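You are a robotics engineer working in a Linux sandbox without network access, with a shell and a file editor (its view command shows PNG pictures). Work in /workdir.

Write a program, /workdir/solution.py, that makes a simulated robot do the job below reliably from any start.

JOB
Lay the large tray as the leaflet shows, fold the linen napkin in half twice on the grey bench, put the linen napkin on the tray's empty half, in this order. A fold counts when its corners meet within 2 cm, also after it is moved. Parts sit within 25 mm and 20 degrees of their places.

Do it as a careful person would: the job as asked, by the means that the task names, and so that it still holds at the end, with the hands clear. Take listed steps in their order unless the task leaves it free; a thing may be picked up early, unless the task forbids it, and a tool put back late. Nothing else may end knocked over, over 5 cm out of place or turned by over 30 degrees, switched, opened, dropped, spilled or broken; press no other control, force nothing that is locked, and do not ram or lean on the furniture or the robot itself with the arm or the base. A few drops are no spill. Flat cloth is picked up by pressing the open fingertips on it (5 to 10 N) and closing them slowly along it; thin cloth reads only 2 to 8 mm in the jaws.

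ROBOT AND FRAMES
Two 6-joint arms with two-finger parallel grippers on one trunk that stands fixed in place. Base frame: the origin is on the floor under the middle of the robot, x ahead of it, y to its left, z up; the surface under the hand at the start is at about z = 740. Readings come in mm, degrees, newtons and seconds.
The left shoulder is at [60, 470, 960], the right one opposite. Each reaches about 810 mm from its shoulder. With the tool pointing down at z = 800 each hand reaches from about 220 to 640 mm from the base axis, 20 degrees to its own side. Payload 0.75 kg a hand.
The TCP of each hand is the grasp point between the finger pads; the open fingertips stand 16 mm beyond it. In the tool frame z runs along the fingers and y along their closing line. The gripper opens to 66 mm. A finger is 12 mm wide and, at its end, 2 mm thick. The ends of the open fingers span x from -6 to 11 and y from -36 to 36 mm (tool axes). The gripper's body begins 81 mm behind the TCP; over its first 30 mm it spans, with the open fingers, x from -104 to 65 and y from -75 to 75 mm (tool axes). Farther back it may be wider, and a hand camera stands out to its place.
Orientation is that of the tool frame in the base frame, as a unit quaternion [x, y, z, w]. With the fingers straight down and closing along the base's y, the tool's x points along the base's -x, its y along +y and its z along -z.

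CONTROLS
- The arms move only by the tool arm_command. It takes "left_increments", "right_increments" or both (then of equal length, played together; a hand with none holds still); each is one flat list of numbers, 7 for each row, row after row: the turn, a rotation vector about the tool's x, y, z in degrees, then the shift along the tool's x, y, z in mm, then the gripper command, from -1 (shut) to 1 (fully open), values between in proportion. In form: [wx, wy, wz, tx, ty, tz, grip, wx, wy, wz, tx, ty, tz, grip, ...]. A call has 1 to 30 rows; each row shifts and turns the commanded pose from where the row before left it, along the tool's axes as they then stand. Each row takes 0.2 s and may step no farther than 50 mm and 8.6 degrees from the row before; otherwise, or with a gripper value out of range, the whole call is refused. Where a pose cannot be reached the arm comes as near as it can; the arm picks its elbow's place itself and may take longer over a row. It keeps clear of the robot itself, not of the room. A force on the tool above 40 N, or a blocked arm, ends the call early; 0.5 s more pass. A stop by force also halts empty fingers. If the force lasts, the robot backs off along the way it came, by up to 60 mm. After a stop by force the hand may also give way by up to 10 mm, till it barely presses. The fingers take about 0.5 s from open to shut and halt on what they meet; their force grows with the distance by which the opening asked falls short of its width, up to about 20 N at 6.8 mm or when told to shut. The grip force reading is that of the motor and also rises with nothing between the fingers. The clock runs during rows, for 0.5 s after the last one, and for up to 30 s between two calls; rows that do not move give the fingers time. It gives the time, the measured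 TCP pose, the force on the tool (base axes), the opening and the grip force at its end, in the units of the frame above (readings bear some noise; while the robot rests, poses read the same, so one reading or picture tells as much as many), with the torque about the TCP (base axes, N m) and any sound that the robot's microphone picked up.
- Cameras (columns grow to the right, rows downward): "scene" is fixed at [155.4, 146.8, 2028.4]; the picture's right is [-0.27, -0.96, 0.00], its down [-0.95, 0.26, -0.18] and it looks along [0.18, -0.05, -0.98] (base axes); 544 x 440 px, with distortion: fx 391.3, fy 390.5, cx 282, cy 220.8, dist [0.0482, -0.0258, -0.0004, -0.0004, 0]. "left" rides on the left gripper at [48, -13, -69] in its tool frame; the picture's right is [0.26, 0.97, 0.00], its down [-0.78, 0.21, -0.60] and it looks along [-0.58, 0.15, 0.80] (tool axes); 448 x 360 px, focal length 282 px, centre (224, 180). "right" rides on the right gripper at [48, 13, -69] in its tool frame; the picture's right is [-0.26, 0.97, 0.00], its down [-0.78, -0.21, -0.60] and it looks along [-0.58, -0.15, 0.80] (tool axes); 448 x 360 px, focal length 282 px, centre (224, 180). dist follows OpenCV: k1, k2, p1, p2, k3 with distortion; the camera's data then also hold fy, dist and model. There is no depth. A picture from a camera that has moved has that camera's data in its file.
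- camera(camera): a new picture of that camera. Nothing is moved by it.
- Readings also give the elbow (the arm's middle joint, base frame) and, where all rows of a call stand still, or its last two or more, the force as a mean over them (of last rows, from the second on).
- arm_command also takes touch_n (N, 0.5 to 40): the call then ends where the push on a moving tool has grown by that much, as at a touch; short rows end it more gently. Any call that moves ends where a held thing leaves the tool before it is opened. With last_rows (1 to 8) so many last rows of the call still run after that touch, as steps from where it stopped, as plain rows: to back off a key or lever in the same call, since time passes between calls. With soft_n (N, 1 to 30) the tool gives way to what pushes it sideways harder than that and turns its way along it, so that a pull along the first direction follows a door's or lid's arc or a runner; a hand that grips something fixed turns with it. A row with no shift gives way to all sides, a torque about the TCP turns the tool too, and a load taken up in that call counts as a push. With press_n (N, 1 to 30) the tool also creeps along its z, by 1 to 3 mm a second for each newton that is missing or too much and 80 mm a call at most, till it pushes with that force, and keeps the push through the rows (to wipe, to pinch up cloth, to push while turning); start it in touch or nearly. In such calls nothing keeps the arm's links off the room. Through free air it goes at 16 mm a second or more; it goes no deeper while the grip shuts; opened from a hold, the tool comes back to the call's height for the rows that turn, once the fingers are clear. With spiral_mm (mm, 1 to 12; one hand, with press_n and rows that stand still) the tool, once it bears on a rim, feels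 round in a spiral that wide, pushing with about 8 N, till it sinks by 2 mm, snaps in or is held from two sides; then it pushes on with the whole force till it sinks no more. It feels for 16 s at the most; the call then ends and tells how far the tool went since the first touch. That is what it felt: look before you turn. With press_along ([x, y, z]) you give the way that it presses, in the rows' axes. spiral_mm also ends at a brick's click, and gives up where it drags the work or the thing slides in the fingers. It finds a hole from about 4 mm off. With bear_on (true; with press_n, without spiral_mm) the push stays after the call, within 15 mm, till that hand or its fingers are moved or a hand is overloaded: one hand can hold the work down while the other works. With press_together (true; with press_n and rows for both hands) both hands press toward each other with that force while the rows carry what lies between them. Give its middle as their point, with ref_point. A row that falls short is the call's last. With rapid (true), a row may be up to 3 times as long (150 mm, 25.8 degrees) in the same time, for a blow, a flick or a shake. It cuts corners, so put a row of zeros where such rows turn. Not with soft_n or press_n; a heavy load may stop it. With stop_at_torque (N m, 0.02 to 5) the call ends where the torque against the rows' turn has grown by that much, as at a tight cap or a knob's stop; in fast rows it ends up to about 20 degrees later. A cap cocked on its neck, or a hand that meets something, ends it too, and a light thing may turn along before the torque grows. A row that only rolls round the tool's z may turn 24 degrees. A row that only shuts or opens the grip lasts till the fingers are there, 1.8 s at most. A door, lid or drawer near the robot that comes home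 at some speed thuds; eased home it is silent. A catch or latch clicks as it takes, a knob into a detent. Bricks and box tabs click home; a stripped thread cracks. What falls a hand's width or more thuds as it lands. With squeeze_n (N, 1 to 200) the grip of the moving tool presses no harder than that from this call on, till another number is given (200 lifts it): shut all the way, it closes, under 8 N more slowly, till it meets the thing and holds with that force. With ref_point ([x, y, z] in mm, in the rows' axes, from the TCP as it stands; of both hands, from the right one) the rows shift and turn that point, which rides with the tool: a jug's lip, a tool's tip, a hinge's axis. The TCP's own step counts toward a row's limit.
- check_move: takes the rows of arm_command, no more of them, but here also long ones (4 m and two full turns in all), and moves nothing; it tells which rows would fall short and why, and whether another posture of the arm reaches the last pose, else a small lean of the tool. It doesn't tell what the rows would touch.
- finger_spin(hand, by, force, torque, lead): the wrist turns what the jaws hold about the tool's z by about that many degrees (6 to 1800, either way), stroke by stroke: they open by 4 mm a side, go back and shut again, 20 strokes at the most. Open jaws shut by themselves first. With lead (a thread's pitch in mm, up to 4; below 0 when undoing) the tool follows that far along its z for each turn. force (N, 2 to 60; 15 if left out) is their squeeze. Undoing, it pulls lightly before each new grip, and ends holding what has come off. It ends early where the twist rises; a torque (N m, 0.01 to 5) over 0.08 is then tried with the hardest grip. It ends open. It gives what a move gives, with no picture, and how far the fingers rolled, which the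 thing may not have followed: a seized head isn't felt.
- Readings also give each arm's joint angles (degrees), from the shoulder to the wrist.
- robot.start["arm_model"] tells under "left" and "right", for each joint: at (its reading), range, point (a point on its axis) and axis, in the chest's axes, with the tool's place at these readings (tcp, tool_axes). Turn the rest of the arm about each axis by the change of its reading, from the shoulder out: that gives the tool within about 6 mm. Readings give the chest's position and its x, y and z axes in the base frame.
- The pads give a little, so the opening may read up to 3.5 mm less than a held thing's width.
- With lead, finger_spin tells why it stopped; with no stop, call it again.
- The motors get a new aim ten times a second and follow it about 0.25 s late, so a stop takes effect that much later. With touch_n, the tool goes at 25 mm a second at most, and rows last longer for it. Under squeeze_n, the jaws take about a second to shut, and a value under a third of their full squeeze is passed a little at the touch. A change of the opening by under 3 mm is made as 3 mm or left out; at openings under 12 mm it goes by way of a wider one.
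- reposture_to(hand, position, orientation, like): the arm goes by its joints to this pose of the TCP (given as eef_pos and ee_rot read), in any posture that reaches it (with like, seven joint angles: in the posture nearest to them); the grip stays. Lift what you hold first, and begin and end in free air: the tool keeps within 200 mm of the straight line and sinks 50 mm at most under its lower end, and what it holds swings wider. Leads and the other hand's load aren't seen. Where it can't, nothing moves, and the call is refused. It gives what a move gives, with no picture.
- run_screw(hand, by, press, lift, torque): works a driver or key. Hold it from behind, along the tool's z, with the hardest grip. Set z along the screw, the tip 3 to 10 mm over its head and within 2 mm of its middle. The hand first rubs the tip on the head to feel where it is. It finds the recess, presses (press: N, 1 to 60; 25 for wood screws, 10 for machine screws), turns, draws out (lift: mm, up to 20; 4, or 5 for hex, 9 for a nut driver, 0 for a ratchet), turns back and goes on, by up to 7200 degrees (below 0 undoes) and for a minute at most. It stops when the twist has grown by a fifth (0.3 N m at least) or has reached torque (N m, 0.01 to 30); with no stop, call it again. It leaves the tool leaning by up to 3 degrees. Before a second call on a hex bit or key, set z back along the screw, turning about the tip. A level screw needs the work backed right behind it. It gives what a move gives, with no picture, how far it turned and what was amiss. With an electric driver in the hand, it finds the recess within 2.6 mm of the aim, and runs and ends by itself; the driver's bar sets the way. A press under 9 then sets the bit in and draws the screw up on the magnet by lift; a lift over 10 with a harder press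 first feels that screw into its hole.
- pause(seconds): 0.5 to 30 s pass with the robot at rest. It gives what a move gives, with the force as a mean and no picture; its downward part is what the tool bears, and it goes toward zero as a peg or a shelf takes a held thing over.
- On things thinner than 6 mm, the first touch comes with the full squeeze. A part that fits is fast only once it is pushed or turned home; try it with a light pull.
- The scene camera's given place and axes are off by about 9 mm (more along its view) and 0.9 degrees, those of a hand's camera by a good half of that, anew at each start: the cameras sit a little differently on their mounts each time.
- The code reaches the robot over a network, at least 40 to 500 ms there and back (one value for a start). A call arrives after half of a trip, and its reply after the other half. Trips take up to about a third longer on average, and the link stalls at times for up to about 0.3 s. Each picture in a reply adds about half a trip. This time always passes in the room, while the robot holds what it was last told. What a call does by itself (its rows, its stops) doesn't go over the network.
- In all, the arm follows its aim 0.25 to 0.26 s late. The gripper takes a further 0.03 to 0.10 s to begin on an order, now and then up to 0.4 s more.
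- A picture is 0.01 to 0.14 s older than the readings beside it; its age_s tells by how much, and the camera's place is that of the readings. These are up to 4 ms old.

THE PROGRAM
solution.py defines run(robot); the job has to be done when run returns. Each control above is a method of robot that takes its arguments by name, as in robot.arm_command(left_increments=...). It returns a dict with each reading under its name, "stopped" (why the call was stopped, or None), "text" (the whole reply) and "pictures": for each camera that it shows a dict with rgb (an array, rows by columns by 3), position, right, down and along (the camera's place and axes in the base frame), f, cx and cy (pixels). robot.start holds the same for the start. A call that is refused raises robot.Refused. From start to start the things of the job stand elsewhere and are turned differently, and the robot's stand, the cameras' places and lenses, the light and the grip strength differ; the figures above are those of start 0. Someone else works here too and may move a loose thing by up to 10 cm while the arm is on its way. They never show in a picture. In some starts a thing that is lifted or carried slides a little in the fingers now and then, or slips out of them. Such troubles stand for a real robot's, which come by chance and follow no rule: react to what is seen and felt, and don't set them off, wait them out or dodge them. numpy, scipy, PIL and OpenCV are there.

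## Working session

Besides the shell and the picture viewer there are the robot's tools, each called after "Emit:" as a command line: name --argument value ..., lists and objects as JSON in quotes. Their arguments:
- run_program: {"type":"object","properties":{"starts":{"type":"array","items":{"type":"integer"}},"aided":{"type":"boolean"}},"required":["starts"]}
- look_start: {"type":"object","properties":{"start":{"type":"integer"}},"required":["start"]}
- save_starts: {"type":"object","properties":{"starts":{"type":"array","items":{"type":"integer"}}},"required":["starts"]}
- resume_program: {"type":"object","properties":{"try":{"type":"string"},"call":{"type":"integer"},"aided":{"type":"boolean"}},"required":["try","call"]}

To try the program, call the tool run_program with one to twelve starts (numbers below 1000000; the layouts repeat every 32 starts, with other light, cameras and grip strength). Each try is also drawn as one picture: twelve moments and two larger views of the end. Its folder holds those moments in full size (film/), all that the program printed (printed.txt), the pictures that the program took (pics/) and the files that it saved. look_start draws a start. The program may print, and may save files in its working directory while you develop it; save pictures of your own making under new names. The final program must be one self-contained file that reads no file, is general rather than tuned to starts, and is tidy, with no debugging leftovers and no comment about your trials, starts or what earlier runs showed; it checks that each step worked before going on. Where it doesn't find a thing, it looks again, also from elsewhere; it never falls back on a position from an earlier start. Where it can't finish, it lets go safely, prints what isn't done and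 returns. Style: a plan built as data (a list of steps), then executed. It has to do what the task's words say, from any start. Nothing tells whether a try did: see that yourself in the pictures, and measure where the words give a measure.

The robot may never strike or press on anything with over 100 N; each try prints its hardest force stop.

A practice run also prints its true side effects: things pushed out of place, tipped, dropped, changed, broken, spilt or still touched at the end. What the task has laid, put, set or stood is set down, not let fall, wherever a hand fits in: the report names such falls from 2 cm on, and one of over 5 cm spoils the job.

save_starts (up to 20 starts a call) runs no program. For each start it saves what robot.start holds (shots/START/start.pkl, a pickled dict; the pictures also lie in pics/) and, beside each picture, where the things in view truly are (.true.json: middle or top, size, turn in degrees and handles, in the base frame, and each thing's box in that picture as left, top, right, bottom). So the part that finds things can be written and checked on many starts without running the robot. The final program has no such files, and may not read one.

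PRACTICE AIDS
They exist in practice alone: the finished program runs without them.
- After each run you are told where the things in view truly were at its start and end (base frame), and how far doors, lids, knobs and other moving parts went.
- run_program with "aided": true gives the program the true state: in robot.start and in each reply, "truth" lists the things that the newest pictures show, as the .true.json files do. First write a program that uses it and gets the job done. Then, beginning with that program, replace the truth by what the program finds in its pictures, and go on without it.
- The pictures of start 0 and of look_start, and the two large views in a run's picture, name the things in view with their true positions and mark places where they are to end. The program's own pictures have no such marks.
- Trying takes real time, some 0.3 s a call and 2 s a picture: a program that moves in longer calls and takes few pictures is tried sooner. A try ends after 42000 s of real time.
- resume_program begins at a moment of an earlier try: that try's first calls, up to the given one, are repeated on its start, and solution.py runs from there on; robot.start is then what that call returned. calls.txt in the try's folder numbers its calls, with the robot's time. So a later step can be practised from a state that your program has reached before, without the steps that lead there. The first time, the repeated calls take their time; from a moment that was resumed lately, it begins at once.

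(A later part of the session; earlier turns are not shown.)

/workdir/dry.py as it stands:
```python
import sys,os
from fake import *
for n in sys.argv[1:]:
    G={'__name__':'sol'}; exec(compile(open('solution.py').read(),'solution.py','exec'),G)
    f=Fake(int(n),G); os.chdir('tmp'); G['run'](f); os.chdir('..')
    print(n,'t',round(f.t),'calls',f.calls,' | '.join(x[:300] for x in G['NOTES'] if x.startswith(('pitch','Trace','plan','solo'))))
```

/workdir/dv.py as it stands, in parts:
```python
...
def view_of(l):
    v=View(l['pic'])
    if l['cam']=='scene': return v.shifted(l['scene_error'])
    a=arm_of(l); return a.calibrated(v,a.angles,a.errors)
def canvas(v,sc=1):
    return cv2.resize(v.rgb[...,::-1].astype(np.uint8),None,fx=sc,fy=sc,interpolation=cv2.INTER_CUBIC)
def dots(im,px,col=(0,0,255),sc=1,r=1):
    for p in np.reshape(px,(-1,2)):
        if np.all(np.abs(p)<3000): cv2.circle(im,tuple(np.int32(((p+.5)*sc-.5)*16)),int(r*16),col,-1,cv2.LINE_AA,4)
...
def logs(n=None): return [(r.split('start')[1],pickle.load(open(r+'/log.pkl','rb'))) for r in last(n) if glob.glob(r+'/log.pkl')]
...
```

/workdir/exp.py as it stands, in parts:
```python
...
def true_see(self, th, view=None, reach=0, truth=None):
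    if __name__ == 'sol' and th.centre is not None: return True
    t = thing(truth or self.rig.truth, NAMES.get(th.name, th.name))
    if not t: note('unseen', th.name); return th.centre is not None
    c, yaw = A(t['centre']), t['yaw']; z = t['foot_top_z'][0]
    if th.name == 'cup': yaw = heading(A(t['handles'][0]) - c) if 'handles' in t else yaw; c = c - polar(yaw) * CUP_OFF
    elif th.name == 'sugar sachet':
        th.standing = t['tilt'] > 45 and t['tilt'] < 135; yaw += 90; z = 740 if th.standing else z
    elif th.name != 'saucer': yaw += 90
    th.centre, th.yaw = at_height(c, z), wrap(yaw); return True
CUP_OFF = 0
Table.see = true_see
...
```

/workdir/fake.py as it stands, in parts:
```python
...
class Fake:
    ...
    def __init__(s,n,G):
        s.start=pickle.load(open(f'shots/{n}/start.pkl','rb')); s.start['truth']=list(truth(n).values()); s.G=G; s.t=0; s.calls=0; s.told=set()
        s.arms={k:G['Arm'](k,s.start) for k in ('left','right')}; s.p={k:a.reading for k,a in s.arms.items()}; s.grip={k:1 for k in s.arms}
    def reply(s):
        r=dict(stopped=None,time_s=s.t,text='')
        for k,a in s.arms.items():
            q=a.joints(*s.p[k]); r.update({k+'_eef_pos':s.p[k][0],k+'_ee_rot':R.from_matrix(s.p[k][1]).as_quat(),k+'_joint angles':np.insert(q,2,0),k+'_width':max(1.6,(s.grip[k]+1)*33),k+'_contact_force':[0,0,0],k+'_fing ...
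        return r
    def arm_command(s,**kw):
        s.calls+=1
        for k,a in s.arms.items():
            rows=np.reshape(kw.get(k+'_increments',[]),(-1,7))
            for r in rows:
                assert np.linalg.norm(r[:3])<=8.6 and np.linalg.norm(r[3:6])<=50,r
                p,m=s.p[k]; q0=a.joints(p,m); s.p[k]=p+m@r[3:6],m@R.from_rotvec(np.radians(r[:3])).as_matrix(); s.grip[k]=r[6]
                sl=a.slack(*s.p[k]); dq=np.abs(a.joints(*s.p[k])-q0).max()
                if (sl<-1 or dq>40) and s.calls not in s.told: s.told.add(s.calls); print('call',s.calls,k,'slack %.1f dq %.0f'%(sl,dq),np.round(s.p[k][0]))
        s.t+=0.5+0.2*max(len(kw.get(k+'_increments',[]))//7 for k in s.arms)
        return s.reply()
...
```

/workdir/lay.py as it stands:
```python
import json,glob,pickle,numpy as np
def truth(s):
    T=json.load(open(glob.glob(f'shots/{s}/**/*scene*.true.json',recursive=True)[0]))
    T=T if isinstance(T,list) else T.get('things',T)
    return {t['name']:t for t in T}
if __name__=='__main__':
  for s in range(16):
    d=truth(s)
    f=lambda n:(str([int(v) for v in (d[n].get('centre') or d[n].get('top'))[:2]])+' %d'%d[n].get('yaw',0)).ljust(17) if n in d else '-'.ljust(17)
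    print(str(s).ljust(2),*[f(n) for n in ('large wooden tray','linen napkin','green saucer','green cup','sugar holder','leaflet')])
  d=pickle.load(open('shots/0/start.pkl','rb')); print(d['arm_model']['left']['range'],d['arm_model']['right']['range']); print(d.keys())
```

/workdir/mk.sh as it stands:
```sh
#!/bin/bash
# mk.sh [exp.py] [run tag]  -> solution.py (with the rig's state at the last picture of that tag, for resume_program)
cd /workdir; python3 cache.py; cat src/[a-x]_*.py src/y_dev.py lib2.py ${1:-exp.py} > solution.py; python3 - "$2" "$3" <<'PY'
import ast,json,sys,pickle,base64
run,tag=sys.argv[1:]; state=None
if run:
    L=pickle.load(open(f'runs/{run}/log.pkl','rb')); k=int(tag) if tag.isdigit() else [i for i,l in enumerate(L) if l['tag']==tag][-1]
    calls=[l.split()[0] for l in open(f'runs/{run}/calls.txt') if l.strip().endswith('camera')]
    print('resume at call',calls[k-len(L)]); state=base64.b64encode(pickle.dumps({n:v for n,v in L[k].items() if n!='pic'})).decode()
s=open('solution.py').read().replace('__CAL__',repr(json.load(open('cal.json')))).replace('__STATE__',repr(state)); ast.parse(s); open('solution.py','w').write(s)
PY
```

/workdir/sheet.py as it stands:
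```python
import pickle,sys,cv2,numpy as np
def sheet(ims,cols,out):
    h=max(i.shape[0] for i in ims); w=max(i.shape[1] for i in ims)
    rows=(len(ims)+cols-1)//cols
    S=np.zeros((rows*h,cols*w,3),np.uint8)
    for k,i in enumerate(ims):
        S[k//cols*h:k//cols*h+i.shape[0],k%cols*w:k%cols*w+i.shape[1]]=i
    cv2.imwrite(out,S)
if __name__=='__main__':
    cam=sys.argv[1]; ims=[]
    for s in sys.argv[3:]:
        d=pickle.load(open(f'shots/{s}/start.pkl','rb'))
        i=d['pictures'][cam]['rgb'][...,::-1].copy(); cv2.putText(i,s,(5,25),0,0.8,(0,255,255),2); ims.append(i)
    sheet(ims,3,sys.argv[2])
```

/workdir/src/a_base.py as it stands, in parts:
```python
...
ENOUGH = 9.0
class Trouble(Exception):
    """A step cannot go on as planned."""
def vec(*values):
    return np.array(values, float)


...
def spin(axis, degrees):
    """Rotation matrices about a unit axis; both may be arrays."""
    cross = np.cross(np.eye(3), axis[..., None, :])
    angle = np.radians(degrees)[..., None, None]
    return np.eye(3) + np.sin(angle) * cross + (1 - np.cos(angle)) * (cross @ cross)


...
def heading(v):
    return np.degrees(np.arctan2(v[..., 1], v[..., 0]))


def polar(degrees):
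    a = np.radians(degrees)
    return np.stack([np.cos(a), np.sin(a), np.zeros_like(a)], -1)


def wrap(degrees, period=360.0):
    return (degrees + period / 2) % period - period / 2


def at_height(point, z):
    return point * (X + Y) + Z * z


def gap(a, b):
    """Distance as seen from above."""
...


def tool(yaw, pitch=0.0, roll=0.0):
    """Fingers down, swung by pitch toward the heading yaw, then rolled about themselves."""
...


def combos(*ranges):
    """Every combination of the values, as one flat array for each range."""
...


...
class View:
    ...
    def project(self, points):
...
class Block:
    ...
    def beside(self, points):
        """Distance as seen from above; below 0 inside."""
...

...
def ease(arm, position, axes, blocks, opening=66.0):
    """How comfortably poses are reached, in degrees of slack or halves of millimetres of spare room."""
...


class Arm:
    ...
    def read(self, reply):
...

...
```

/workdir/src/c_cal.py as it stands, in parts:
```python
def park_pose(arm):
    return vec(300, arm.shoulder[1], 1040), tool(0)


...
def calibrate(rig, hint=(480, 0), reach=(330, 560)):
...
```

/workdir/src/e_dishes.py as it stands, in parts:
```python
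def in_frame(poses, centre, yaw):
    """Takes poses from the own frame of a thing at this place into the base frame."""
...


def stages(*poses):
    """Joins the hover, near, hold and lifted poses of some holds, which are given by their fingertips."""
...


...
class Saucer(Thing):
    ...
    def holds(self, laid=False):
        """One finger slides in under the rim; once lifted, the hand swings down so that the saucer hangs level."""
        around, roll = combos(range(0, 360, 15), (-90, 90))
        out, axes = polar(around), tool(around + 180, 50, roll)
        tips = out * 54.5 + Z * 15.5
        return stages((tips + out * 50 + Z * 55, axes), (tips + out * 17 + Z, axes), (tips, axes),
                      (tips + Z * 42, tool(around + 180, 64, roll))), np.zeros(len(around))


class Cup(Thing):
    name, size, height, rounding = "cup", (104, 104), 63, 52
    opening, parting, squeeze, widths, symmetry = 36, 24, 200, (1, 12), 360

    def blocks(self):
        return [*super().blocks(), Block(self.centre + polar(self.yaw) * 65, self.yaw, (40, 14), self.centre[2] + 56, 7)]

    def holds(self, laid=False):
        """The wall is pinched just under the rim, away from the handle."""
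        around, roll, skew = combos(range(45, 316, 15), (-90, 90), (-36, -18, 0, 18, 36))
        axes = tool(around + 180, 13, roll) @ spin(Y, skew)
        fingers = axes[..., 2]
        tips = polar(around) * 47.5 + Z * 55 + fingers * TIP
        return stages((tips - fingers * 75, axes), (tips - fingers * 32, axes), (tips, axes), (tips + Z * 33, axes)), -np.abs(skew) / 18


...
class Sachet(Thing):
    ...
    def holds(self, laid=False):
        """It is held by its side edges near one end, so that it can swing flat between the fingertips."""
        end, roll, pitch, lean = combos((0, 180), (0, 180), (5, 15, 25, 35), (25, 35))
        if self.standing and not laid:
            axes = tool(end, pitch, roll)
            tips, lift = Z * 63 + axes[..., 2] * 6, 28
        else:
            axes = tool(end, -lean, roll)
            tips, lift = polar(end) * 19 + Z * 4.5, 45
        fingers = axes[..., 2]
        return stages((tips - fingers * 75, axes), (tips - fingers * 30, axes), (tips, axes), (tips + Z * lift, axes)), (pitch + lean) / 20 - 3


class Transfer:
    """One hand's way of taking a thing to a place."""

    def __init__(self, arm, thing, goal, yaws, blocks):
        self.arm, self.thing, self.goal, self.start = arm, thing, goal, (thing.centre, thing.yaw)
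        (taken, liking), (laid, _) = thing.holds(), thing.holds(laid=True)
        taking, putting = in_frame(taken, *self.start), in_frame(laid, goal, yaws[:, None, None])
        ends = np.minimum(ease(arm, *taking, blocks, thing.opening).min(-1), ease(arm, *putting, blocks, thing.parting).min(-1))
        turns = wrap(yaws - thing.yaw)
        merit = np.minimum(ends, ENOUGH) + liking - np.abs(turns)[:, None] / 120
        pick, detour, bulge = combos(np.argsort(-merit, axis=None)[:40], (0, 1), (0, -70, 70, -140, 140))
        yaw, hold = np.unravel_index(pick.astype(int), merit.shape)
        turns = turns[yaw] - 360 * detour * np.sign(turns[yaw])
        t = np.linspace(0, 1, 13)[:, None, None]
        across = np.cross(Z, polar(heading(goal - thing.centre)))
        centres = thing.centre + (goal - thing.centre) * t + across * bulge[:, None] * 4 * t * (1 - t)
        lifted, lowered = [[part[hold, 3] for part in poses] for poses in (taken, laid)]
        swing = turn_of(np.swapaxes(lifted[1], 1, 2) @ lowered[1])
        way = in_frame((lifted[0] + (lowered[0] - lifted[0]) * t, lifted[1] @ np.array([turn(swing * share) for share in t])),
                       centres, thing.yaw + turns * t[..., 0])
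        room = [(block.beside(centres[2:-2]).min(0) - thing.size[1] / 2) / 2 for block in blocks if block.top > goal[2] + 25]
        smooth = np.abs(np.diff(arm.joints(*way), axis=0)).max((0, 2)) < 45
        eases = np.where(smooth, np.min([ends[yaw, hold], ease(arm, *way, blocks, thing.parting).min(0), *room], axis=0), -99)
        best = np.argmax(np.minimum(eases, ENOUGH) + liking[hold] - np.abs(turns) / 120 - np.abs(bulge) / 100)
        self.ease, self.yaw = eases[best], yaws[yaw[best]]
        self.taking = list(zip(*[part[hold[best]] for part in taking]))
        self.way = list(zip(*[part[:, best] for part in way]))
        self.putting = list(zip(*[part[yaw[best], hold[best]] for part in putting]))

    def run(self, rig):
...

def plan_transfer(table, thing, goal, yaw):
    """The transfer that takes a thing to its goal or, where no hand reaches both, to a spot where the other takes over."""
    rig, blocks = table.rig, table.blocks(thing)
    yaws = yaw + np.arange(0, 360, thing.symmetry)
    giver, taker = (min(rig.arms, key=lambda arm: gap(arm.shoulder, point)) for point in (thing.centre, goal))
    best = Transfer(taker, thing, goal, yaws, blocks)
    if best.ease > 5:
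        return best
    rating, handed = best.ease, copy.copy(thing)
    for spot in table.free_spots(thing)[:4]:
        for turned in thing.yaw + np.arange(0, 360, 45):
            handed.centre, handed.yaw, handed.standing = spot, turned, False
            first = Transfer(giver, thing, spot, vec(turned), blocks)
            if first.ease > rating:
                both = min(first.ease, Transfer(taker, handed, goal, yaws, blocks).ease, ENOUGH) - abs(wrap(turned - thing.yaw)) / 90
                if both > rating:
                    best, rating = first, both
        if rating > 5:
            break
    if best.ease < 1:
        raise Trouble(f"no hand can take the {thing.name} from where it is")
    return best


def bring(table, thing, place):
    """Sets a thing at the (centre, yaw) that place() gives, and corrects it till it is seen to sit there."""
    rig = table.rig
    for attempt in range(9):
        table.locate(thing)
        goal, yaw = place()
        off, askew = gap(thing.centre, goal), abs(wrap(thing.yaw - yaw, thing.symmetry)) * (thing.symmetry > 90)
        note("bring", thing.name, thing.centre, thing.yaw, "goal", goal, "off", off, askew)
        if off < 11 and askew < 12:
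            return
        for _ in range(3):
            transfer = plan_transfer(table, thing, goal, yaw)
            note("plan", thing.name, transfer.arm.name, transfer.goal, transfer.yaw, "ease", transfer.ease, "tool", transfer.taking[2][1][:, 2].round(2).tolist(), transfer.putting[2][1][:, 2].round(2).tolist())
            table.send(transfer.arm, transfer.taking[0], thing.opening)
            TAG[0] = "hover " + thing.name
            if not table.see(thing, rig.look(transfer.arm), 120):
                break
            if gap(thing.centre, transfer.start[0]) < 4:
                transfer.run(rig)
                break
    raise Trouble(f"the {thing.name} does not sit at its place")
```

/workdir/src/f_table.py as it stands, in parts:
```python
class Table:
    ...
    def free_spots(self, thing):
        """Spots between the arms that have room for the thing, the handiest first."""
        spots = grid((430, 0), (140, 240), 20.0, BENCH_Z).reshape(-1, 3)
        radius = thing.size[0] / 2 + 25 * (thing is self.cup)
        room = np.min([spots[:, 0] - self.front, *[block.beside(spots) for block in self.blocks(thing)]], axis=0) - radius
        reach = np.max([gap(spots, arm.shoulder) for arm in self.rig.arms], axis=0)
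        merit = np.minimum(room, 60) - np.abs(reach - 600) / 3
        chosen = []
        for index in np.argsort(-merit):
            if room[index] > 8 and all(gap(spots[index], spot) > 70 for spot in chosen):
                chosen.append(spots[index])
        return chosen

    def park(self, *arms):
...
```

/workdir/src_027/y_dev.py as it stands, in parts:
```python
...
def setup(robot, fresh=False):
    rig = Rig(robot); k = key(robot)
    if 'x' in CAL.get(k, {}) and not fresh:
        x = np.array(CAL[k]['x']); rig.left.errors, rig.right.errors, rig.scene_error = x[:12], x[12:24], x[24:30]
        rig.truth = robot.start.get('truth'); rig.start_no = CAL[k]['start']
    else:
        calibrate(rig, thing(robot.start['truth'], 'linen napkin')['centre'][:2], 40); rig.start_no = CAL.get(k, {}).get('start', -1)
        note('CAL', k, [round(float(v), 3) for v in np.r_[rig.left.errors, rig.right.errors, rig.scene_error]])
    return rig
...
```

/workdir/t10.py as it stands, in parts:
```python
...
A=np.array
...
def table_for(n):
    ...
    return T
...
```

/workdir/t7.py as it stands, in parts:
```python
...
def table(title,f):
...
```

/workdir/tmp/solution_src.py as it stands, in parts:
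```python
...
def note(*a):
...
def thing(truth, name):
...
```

```bash
cd /workdir && python3 - <<'E'
s=open('src/e_dishes.py').read()
old=s[s.index('def plan_transfer('):s.index('def bring(')]
s=s.replace(old,'''def plan_transfer(table, thing, goal, yaw):
    """The transfer that takes a thing to its goal or, where no hand reaches both, to a spot where the other takes over."""
    rig, blocks = table.rig, table.blocks(thing)
    yaws = yaw + np.arange(0, 360, thing.symmetry)
    giver, taker = (min(rig.arms, key=lambda arm: gap(arm.shoulder, point)) for point in (thing.centre, goal))
    best = Transfer(taker, thing, goal, yaws, blocks)
    rating = best.ease + 4 * (giver is taker)
    holds, turns = thing.holds(laid=True)[0], thing.yaw + np.arange(0, 360, 30)
    at_goal = hold_eases(taker, thing, holds, goal, yaws, blocks).max(0)
    for spot in table.free_spots(thing):
        if rating > 5:
            break
        onward = np.minimum(hold_eases(taker, thing, holds, spot, turns, blocks), np.minimum(at_goal + 4, ENOUGH)).max(1)
        if onward.max() > rating:
            first = Transfer(giver, thing, spot, turns[onward > onward.max() - 1], blocks)
            if min(first.ease, onward.max()) > rating:
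                best, rating = first, min(first.ease, onward.max())
    if best.ease < 0.5:
        raise Trouble(f"no hand can take the {thing.name} from where it is")
    return best


''')
s=s.replace('''class Transfer:''','''def hold_eases(arm, thing, holds, centre, yaws, blocks):
    """The ease of each hold (second axis) on a thing at this centre with each heading (first axis)."""
    return ease(arm, *in_frame(holds, centre, yaws[:, None, None]), blocks, thing.parting).min(-1)


class Transfer:''')
s=s.replace('''        taking, putting = in_frame(taken, *self.start), in_frame(laid, goal, yaws[:, None, None])
        ends = np.minimum(ease(arm, *taking, blocks, thing.opening).min(-1), ease(arm, *putting, blocks, thing.parting).min(-1))
''','''        ends = np.minimum(hold_eases(arm, thing, taken, thing.centre, vec(thing.yaw), blocks), hold_eases(arm, thing, laid, goal, yaws, blocks))
''')
s=s.replace('''        self.taking = list(zip(*[part[hold[best]] for part in taking]))
''','''        self.taking = list(zip(*in_frame([part[hold[best]] for part in taken], *self.start)))
''').replace('''        self.putting = list(zip(*[part[yaw[best], hold[best]] for part in putting]))
''','''        self.putting = list(zip(*in_frame([part[hold[best]] for part in laid], goal, self.yaw)))
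''')
s=s.replace("axis=None)[:40]","axis=None)[:24]")
s=s.replace("block.beside(centres[2:-2]).min(0) - thing.size[1] / 2) / 2","block.beside(centres[1:-1]).min(0) - thing.size[1] / 2 + 4) / 2")
old=s[s.index('        around, roll = combos(range(0, 360, 15), (-90, 90))'):s.index('class Cup')]
s=s.replace(old,'''        around, roll, pitch = combos(range(0, 360, 15), (-90, 90), (50, 42))
        out, axes = polar(around), tool(around + 180, pitch, roll)
        tips = out * 64 + Z * 4.2 + tool(around + 180, pitch + 90)[..., 2] * self.opening / 2
        return stages((tips + out * 50 + Z * 55, axes), (tips + out * 17 + Z, axes), (tips, axes),
                      (tips + Z * 42, tool(around + 180, 64, roll))), (pitch - 50) / 4


''')
open('src/e_dishes.py','w').write(s)
s=open('src/f_table.py').read()
s=s.replace('''        chosen = []
        for index''','''        chosen = [spot for spot in [self.tray.spot(-85, 0)] if gap(spot, self.rig.left.shoulder) < 700]
        for index''').replace("        return chosen\n","        return chosen[:8]\n")
open('src/f_table.py','w').write(s)
s=open('fake.py').read()
s=s.replace("k+'_width':max(1.6,(s.grip[k]+1)*33)","k+'_width':max(s.thick,(s.grip[k]+1)*33)").replace("s.told=set()","s.told=set(); s.thick=1.6").replace("        s.calls+=1\n","        s.calls+=1\n        if 'squeeze_n' in kw: s.thick=49 if kw['squeeze_n']<20 else 1.6\n")
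open('fake.py','w').write(s)
E
cat > t11.py <<'E'
from t10 import *
import time
for n in map(int,sys.argv[1:]):
    T=table_for(n); t0=time.time(); out=[]
    for th,goal,yaw in ((T.saucer,T.tray.spot(88,33),0),(T.cup,T.tray.spot(88,33)+Z*4,180),(T.sachet,T.tray.spot(84,-81),90)):
        for k in range(3):
            try: tr=plan_transfer(T,th,goal,yaw)
            except Trouble as e: out.append('FAIL '+th.name); break
            out.append(f"{th.name[:4]} {tr.arm.name[0]} {tr.goal[:2].astype(int)} e{tr.ease:.0f} p{np.degrees(np.arccos(-tr.taking[2][1][2,2])):.0f} t{wrap(tr.yaw-th.yaw):.0f}")
            th.centre,th.yaw,th.standing=tr.goal,tr.yaw,False
            if gap(tr.goal,goal)<1: break
    print(n,f'{time.time()-t0:.1f}s',' | '.join(out))
E
timeout 500 python3 t11.py $(seq 0 15)
```

```text
0 0.7s sauc l [430   0] e10 p50 t0 | sauc r [ 423 -503] e9 p50 t-5 | cup l [430   0] e23 p13 t0 | cup r [ 423 -503] e10 p13 t63 | suga r [ 309 -499] e3 p35 t78
1 0.6s sauc l [430   0] e10 p50 t0 | sauc r [ 473 -503] e9 p50 t-3 | cup l [430   0] e25 p13 t0 | cup r [ 473 -503] e10 p13 t149 | suga r [ 359 -499] e3 p35 t95
2 0.5s sauc l [410  20] e10 p50 t0 | sauc r [ 473 -403] e8 p42 t12 | cup l [410  20] e12 p13 t0 | cup r [ 473 -403] e10 p13 t31 | suga r [ 359 -399] e3 p35 t84
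3 1.0s sauc l [390 -80] e10 p50 t0 | sauc r [ 423 -253] e12 p42 t-9 | cup l [390 -80] e12 p13 t-30 | cup r [ 423 -253] e10 p13 t78 | FAIL sugar sachet
4 0.3s sauc r [ 473 -553] e7 p50 t-3 | cup l [430   0] e24 p13 t0 | cup r [ 473 -553] e10 p13 t-108 | suga r [ 359 -549] e3 p35 t92
5 0.5s sauc l [430   0] e10 p50 t0 | sauc r [ 423 -453] e8 p42 t14 | cup l [430   0] e19 p13 t0 | cup r [ 423 -453] e10 p13 t134 | suga r [ 309 -449] e3 p35 t66
6 0.4s sauc r [ 473 -553] e10 p50 t-11 | cup l [430   0] e14 p13 t0 | cup r [ 473 -553] e10 p13 t-112 | suga r [ 359 -549] e3 p35 t76
7 0.2s sauc r [ 473 -603] e6 p50 t-4 | cup r [ 473 -603] e6 p38 t-144 | suga r [ 359 -599] e3 p35 t80
8 0.3s sauc r [ 473 -503] e9 p50 t4 | cup l [430   0] e13 p13 t0 | cup r [ 473 -503] e10 p13 t16 | suga r [ 359 -499] e3 p35 t106Traceback (most recent call last):
  File "/workdir/t11.py", line 4, in <module>
    T=table_for(n); t0=time.time(); out=[]
  File "/workdir/t10.py", line 9, in table_for
    T.front=T.tray.centre[0]-190
            ~~~~~~~~~~~~~^^^
TypeError: 'NoneType' object is not subscriptable
```

```bash
cd /workdir && python3 - <<'E'
s=open('exp.py').read()
s=s.replace("    if not t: note('unseen'","    h = thing(truth or self.rig.truth, \"tray's empty half\")\n    if not t and h and th.name == 'tray': t = dict(centre=A(h['top']) - Y * 83, yaw=-90, foot_top_z=[740])\n    if not t: note('unseen'")
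open('exp.py','w').write(s)
E
python3 t10.py 3; timeout 500 python3 t11.py $(seq 9 15); python3 lay.py 2>&1 | head -20
```

```text
take 0.0 5.0 [-6. -6. -6. -6.] [100.   58.6  32.1  56.7] [40.2 74.2 11.2 -4.5 92.3 62.9]
take 0.0 15.0 [-6. -6. -6. -6.] [116.3  76.2  30.4  71.8] [ 43.1  74.6  11.2 -13.7  88.   65.8]
take 0.0 25.0 [-6. -6. -6. -6.] [168.8  98.4  28.9  86.1] [ 46.   75.7  11.2 -23.4  84.1  69.6]
take 0.0 35.0 [ 0.6 -3.2 -7.4 -6. ] [113.9 102.4  27.8  85.7] [ 48.8  77.4  11.2 -33.5  80.8  74.1]
take 180.0 5.0 [-6. -6. -6. -6.] [92.9 74.  32.5 71.5] [  40.2   74.2   11.2   -4.5   92.3 -117.1]
take 180.0 15.0 [-6. -6. -6. -6.] [196.4  86.1  31.7  78.6] [  43.1   74.6   11.2  -13.7   88.  -114.2]
take 180.0 25.0 [-6. -6. -6. -6.] [169.5  94.   31.   81.7] [  46.    75.7   11.2  -23.4   84.1 -110.4]
take 180.0 35.0 [ 0.6 -3.2 -7.4 -6. ] [139.3  98.4  30.6  81.7] [  48.8   77.4   11.2  -33.5   80.8 -105.9]
put 0.0 0.0 25.0 [36.9 38.2 35.8 40.7] [35.2 15.   5.2  6.6] [ 53.   34.2 104.9 -16.7  62.4 -26.4] [49, -6, 264, 312, 360, 408, 5, 12, 7, 171]
put 0.0 0.0 35.0 [31.9 31.3 29.9 35.8] [44.9 14.4  6.3  7.5] [ 55.6  40.1  97.6 -19.8  73.3 -23.4] [49, -7, 266, 314, 362, 410, 6, 11, 8, 165]
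put 0.0 180.0 25.0 [23.2 22.2 21.4 23.3] [38.9 13.2  5.2 11. ] [ 53.   34.2 104.9 -16.7  62.4 153.6] [49, -8, 264, 312, 360, 408, 5, 9, 11, 171]
put 0.0 180.0 35.0 [20.5 19.3 18.4 20.4] [38.6 12.6  4.7 11.5] [ 55.6  40.1  97.6 -19.8  73.3 156.6] [49, -10, 266, 314, 362, 410, 5, 18, 12, 165]
put 180.0 0.0 25.0 [28.9 21.4 17.7 23.2] [29.9 11.2 -0.6 -0.6] [ 24.   19.1 137.7  62.8  25.7  55.9] [49, -6, 243, 291, 339, 387, 2, 9, -1, 254]
put 180.0 0.0 35.0 [33.7 28.  25.7 28.3] [39.8 13.4  0.2  0.2] [ 17.4  22.3 139.8  80.9  33.7  31.9] [49, -7, 243, 290, 338, 386, 3, 10, 0, 264]
put 180.0 180.0 25.0 [28.9 21.4 17.7 23.2] [34.3 13.2  3.4  3.4] [  24.    19.1  137.7   62.8   25.7 -124.1] [49, -8, 243, 291, 339, 387, 5, 7, 3, 243]
put 180.0 180.0 35.0 [33.7 28.  25.7 28.3] [38.6 11.5  3.8  3.8] [  17.4   22.3  139.8   80.9   33.7 -148.1] [49, -10, 243, 290, 338, 386, 5, 12, 4, 256]
9 0.5s sauc l [410  20] e10 p50 t0 | sauc r [ 473 -403] e8 p42 t-4 | cup l [410  20] e10 p13 t0 | cup r [ 473 -403] e10 p13 t-106 | suga r [ 359 -399] e3 p35 t75
10 0.6s sauc l [430   0] e10 p50 t0 | sauc r [ 423 -503] e9 p50 t-4 | cup l [430   0] e20 p13 t0 | cup r [ 423 -503] e10 p13 t49 | suga r [ 309 -499] e3 p35 t88
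11 0.8s sauc l [430   0] e10 p50 t0 | sauc r [ 423 -453] e8 p42 t-6 | cup l [430   0] e27 p13 t0 | cup r [ 423 -453] e10 p13 t-100 | suga r [ 309 -449] e3 p35 t94
12 0.3s sauc r [ 473 -553] e10 p50 t-24 | cup l [430   0] e22 p13 t0 | cup r [ 473 -553] e10 p13 t-95 | suga r [ 359 -549] e3 p35 t81
13 0.4s sauc r [ 473 -553] e8 p50 t-20 | cup l [430   0] e20 p13 t0 | cup r [ 473 -553] e10 p13 t-25 | suga r [ 359 -549] e3 p35 t103
14 0.5s sauc l [430   0] e10 p50 t0 | sauc r [ 423 -503] e9 p50 t5 | cup l [430   0] e22 p13 t0 | cup r [ 423 -503] e10 p13 t150 | suga r [ 309 -499] e3 p35 t71
15 0.5s sauc l [410  20] e10 p50 t0 | sauc r [ 473 -403] e8 p42 t6 | cup l [410  20] e9 p38 t0 | cup r [ 473 -403] e10 p13 t95 | suga r [ 359 -399] e3 p35 t87
0  [390, -415] -90   [400, -50] 0      [326, 265] -85    [639, 252] 117    [566, -303] -78   [737, -483] -98  
1  [440, -415] -90   [450, -50] 0      [337, 254] -117   [594, 213] 32     [635, -357] -95   [806, -377] -96  
2  -                 [450, 50] 0       [366, 304] -102   [646, 289] 149    -                 -                
3  [390, -165] -90   [343, 234] 0      [417, 437] 99     [656, 191] 133    [572, -59] -113   [756, -176] -99  
4  [440, -465] -90   [481, -106] 0     [359, 208] -117   [550, 223] -72    -                 -                
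5  [390, -365] -90   [400, 0] 0        [366, 334] 16     [634, 200] 46     [581, -113] -66   -                
6  [440, -465] -90   [450, -100] 0     [328, 146] 71     [638, 180] -68    [625, -276] -76   -                
7  [440, -515] -90   [450, -150] 0     [338, 184] -86    [524, 92] -37     [629, -354] -80   -                
8  [440, -415] -90   [450, -50] 0      [335, 175] 176    [521, 274] 164    [624, -261] -106  [813, -317] -84  
9  -                 [442, 42] 0       [356, 323] -86    [665, 180] -74    -                 -                
10 [390, -415] -90   [381, -53] 0      [368, 233] -86    [552, 271] 130    [582, -230] -88   [732, -438] -92  
11 [390, -365] -90   [386, 16] 0       [400, 396] -84    [582, 274] -81    [566, -218] -94   [733, -239] -95  
12 [440, -465] -90   [489, -82] 0      [342, 178] -6     [560, 204] -85    [632, -337] -81   [818, -313] -98  
13 [440, -465] -90   [466, -80] 0      [348, 207] -160   [559, 192] -155   [652, -294] -103  [811, -412] -85  
14 [390, -415] -90   [375, -53] 0      [417, 218] -5     [601, 197] 30     [579, -360] -71   -                
15 -                 [450, 50] 0       [418, 281] 174    [701, 187] 86     -                 -                
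[[-175.0, 175.0], [-104.0, 70.0], [0.0, 0.0], [2.0, 178.0], [-175.0, 175.0], [-105.0, 126.0], [-175.0, 175.0]] [[-175.0, 175.0], [-104.0, 70.0], [0.0, 0.0], [2.0, 178.0], [-175.0, 175.0], [-105.0, 126.0], [-175.0, 175.0]]
dict_keys(['stopped', 'text', 'time_s', 'left_eef_pos', 'left_ee_rot', 'left_contact_force', 'left_torque', 'left_width', 'left_finger_force', 'left_joint angles', 'left_elbow', 'right_eef_pos', 'right_ee_rot', 'right_contact_force', 'right_torque', 'right_width', 'right_finger_force', 'right_joint angles', 'right_elbow', 'chest position', 'chest axes', 'pictures', 'arm_model'])
```

```bash
cd /workdir && python3 - <<'E'
s=open('src/e_dishes.py').read()
old=s[s.index('        end, roll, pitch, lean = combos'):s.index('def hold_eases')]
s=s.replace(old,'''        end, roll, pitch, skew, lean = combos((0, 180), (0, 180), range(5, 56, 10), (0, -10, 10, -20, 20), (25, 35))
        if self.standing and not laid:
            axes = spin(X, skew) @ tool(end, pitch, roll)
            tips, lift = Z * (63 - np.abs(skew[:, None]) * 0.4) + axes[..., 2] * 6, 28
        else:
            axes = tool(end, -lean, roll)
            tips, lift = polar(end) * 19 + Z * 4.5, 45
        fingers = axes[..., 2]
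        liking = -np.abs(pitch + lean - 70) / 20 - np.abs(skew) / 5
        return stages((tips - fingers * 75, axes), (tips - fingers * 30, axes), (tips, axes), (tips + Z * lift, axes)), liking


''')
# the tight place at the goal must not hide a poor start
s=s.replace('''        ends = np.minimum(hold_eases(arm, thing, taken, thing.centre, vec(thing.yaw), blocks), hold_eases(arm, thing, laid, goal, yaws, blocks))
        turns = wrap(yaws - thing.yaw)
        merit = np.minimum(ends, ENOUGH) + liking - np.abs(turns)[:, None] / 120
''','''        taking, putting = hold_eases(arm, thing, taken, thing.centre, vec(thing.yaw), blocks), hold_eases(arm, thing, laid, goal, yaws, blocks)
        ends, turns = np.minimum(taking, putting), wrap(yaws - thing.yaw)
        merit = (np.minimum(taking, ENOUGH) + np.minimum(putting, ENOUGH)) / 2 + liking - np.abs(turns)[:, None] / 120
''').replace("np.argsort(-merit, axis=None)","np.argsort(-merit - np.minimum(ends, 5), axis=None)").replace("np.minimum(eases, ENOUGH) + liking[hold] - np.abs(turns) / 120 - np.abs(bulge) / 100","np.minimum(eases, 6) + merit[yaw, hold] - detour - np.abs(bulge) / 100")
open('src/e_dishes.py','w').write(s)
s=open('src/c_cal.py').read()
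s=s.replace("vec(300, arm.shoulder[1], 1040), tool(0)","vec(200, arm.shoulder[1], 1060), tool(0)")
open('src/c_cal.py','w').write(s)
s=open('src/y_dev.py').read()
s=s.replace("        calibrate(rig, thing(robot.start['truth'], 'linen napkin')['centre'][:2], 40);","        t = thing(robot.start['truth'], 'linen napkin'); calibrate(rig, *((t['centre'][:2], 40) if t else ()));")
open('src/y_dev.py','w').write(s)
E
cat cache.py; timeout 500 python3 t11.py $(seq 0 15) | cut -c1-220; ./mk.sh; time python3 dry.py 0 3 | cut -c1-200
```

```text
import glob,json,re,os
C=json.load(open('cal.json')) if os.path.exists('cal.json') else {}
for f in sorted(glob.glob('runs/*/notes.txt')):
    for l in open(f):
        m=re.match(r'CAL (\[.*?\]) (\[.*\])',l)
        if m and json.loads(m[2])[6]: C[m[1]]=dict(x=json.loads(m[2]),start=int(f.split('start')[1].split('/')[0].split('_')[0]))
json.dump(C,open('cal.json','w'))

import pickle,numpy as np
S={}
for f in glob.glob('shots/*/start.pkl'):
    S[str(np.round(pickle.load(open(f,'rb'))['pictures']['scene']['position'][:2]).astype(int).tolist())]=int(f.split('/')[1])
for k,v in S.items(): C.setdefault(k,dict(start=v))
json.dump(C,open('cal.json','w'))
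0 0.8s sauc l [430   0] e10 p50 t0 | sauc r [ 423 -503] e9 p50 t-5 | cup l [430   0] e20 p13 t0 | cup r [ 423 -503] e10 p13 t63 | suga r [ 309 -499] e3 p25 t78
1 0.6s sauc l [430   0] e10 p50 t0 | sauc r [ 473 -503] e9 p50 t-3 | cup l [430   0] e25 p13 t0 | cup r [ 473 -503] e10 p13 t149 | suga r [ 359 -499] e3 p35 t95
2 0.7s sauc l [410  20] e10 p50 t0 | sauc r [ 473 -403] e8 p42 t12 | cup l [410  20] e12 p13 t0 | cup r [ 473 -403] e10 p13 t31 | suga r [ 359 -399] e3 p35 t84
3 0.7s sauc l [390 -80] e10 p50 t0 | sauc r [ 423 -253] e6 p50 t-9 | cup l [390 -80] e12 p13 t-30 | cup r [ 423 -253] e10 p13 t78 | suga r [ 309 -249] e3 p36 t113
4 0.4s sauc r [ 473 -553] e7 p50 t-3 | cup l [430   0] e14 p13 t0 | cup r [ 473 -553] e10 p13 t-108 | suga r [ 359 -549] e3 p35 t92
5 0.5s sauc l [430   0] e10 p50 t0 | sauc r [ 423 -453] e8 p42 t14 | cup l [430   0] e19 p13 t0 | cup r [ 423 -453] e10 p13 t134 | suga r [ 309 -449] e3 p35 t66
6 0.4s sauc r [ 473 -553] e10 p50 t-11 | cup l [430   0] e16 p13 t0 | cup r [ 473 -553] e10 p13 t-112 | suga r [ 359 -549] e3 p35 t76
7 0.2s sauc r [ 473 -603] e6 p50 t-4 | cup r [ 473 -603] e5 p38 t-144 | suga r [ 359 -599] e3 p25 t80
8 0.4s sauc r [ 473 -503] e9 p50 t4 | cup l [430   0] e18 p13 t0 | cup r [ 473 -503] e10 p13 t16 | suga r [ 359 -499] e3 p35 t106
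9 0.4s sauc l [410  20] e10 p50 t0 | sauc r [ 473 -403] e8 p42 t-4 | cup l [410  20] e10 p13 t0 | cup r [ 473 -403] e10 p13 t-106 | suga r [ 359 -399] e3 p35 t75
10 0.5s sauc l [430   0] e9 p50 t0 | sauc r [ 423 -503] e9 p50 t-4 | cup l [430   0] e9 p13 t0 | cup r [ 423 -503] e10 p13 t49 | suga r [ 309 -499] e3 p35 t88
11 0.6s sauc l [430   0] e10 p50 t0 | sauc r [ 423 -453] e8 p42 t-6 | cup l [430   0] e15 p13 t0 | cup r [ 423 -453] e10 p13 t-100 | suga r [ 309 -449] e3 p35 t94
12 0.5s sauc r [ 473 -553] e10 p50 t-24 | cup l [430   0] e26 p13 t0 | cup r [ 473 -553] e10 p13 t-95 | suga r [ 359 -549] e3 p35 t81
13 0.3s sauc r [ 473 -553] e8 p50 t-20 | cup l [430   0] e20 p13 t0 | cup r [ 473 -553] e10 p13 t-25 | suga r [ 359 -549] e3 p35 t103
14 0.6s sauc l [430   0] e10 p50 t0 | sauc r [ 423 -503] e9 p50 t5 | cup l [430   0] e22 p13 t0 | cup r [ 423 -503] e10 p13 t150 | suga r [ 309 -499] e3 p25 t71
15 0.6s sauc l [410  20] e10 p50 t0 | sauc r [ 473 -403] e8 p42 t6 | cup l [410  20] e9 p38 t0 | cup r [ 473 -403] e10 p13 t95 | suga r [ 359 -399] e3 p35 t87
0 t 182 calls 69 plan saucer left [430.   0. 740.] -85.0 ease 10.29 tool [-0.13, -0.75, -0.64] [-0.13, -0.75, -0.64] | plan saucer right [ 423. -503.  748.] 270 ease 8.73 tool [-0.07, 0.76, -0.64] [0.
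3 t 178 calls 69 plan saucer left [390. -80. 748.] 99.0 ease 10.29 tool [-0.27, -0.72, -0.64] [-0.27, -0.72, -0.64] | plan saucer right [ 423. -253.  748.] 90 ease 6.29 tool [-0.31, 0.7, -0.64] [-0.2,
real	0m5.303s
user	0m5.302s
sys	0m0.154s
```

```bash
cd /workdir && python3 - <<'E'
from dv import *
ims=[]
for s,L in logs('027'):
    if s not in('128','11','65'): continue
    for l in L:
        if l['tag']=='end1' and l['cam']=='left' or l['tag']=='end2' and l['cam']=='right':
            v=view_of(l); im=canvas(v,5); t=thing(l['truth'],'green cup')
            if not t: continue
            c=np.array(t['centre']); a=np.arange(0,360,10.)
            dots(im,v.project(at_height(c,803)+polar(a)*52),sc=5,r=2); dots(im,v.project(np.array(t['handles'])),(0,255,255),5,3)
            for z,r in((740,22),(760,38),(780,48)): dots(im,v.project(at_height(c,z)+polar(heading(c-v.origin)+vec(-100,-90,-80,80,90,100))*r),(255,0,0),5,2)
            p=(v.project(c)*5).astype(int); im=cv2.copyMakeBorder(im,300,300,300,300,0); ims.append(cv2.rotate(im[p[1]+60:p[1]+540,p[0]+20:p[0]+580],cv2.ROTATE_180))
ims=[i for i in ims if i is not None and i.shape[:2]==(480,560)]
cv2.imwrite('tmp/a.png',np.hstack(ims[:3]))
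E
```

```text
(no output)
```

View /workdir/tmp/a.png

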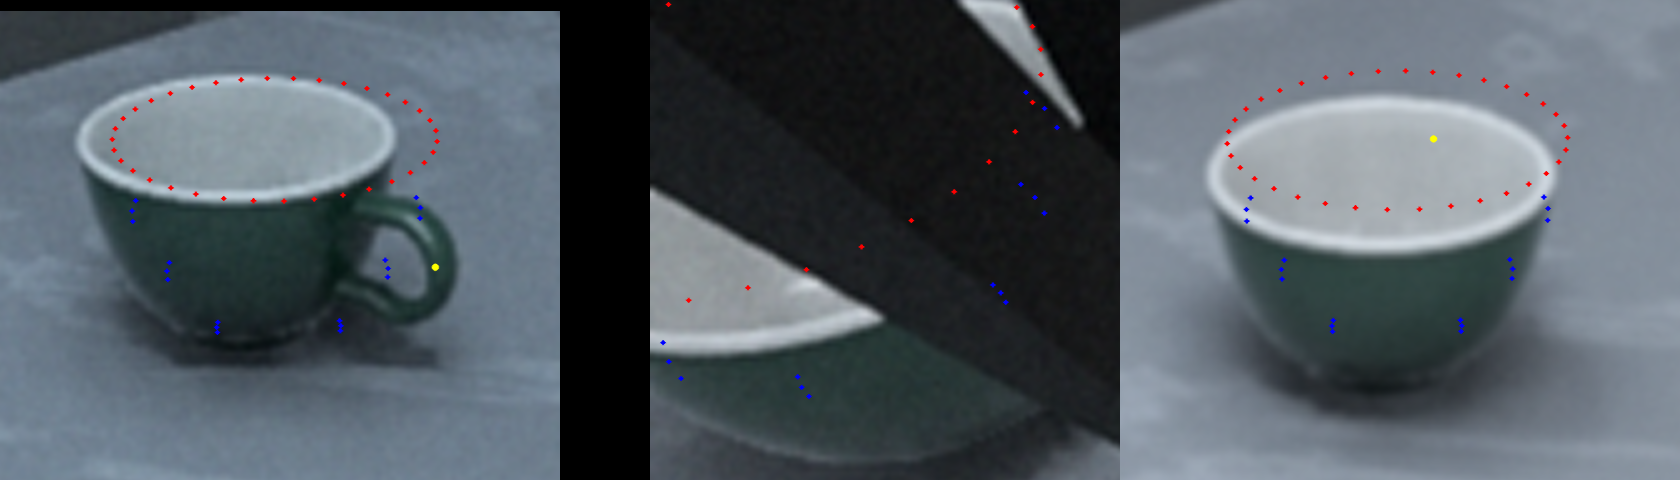

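```bash
cd /workdir && sed -i 's/^CUP_OFF = 0/CUP_OFF = 16.5/' exp.py && sed -i "s/yaw = heading(A(t\['handles'\]\[0\]) - c) if 'handles' in t else yaw; //" exp.py
./mk.sh; python3 dry.py 1 | cut -c1-100
```

```text
1 t 174 calls 68 plan saucer left [430.   0. 740.] -117.0 ease 10.29 tool [-0.16, -0.75, -0.64] [-0.
```

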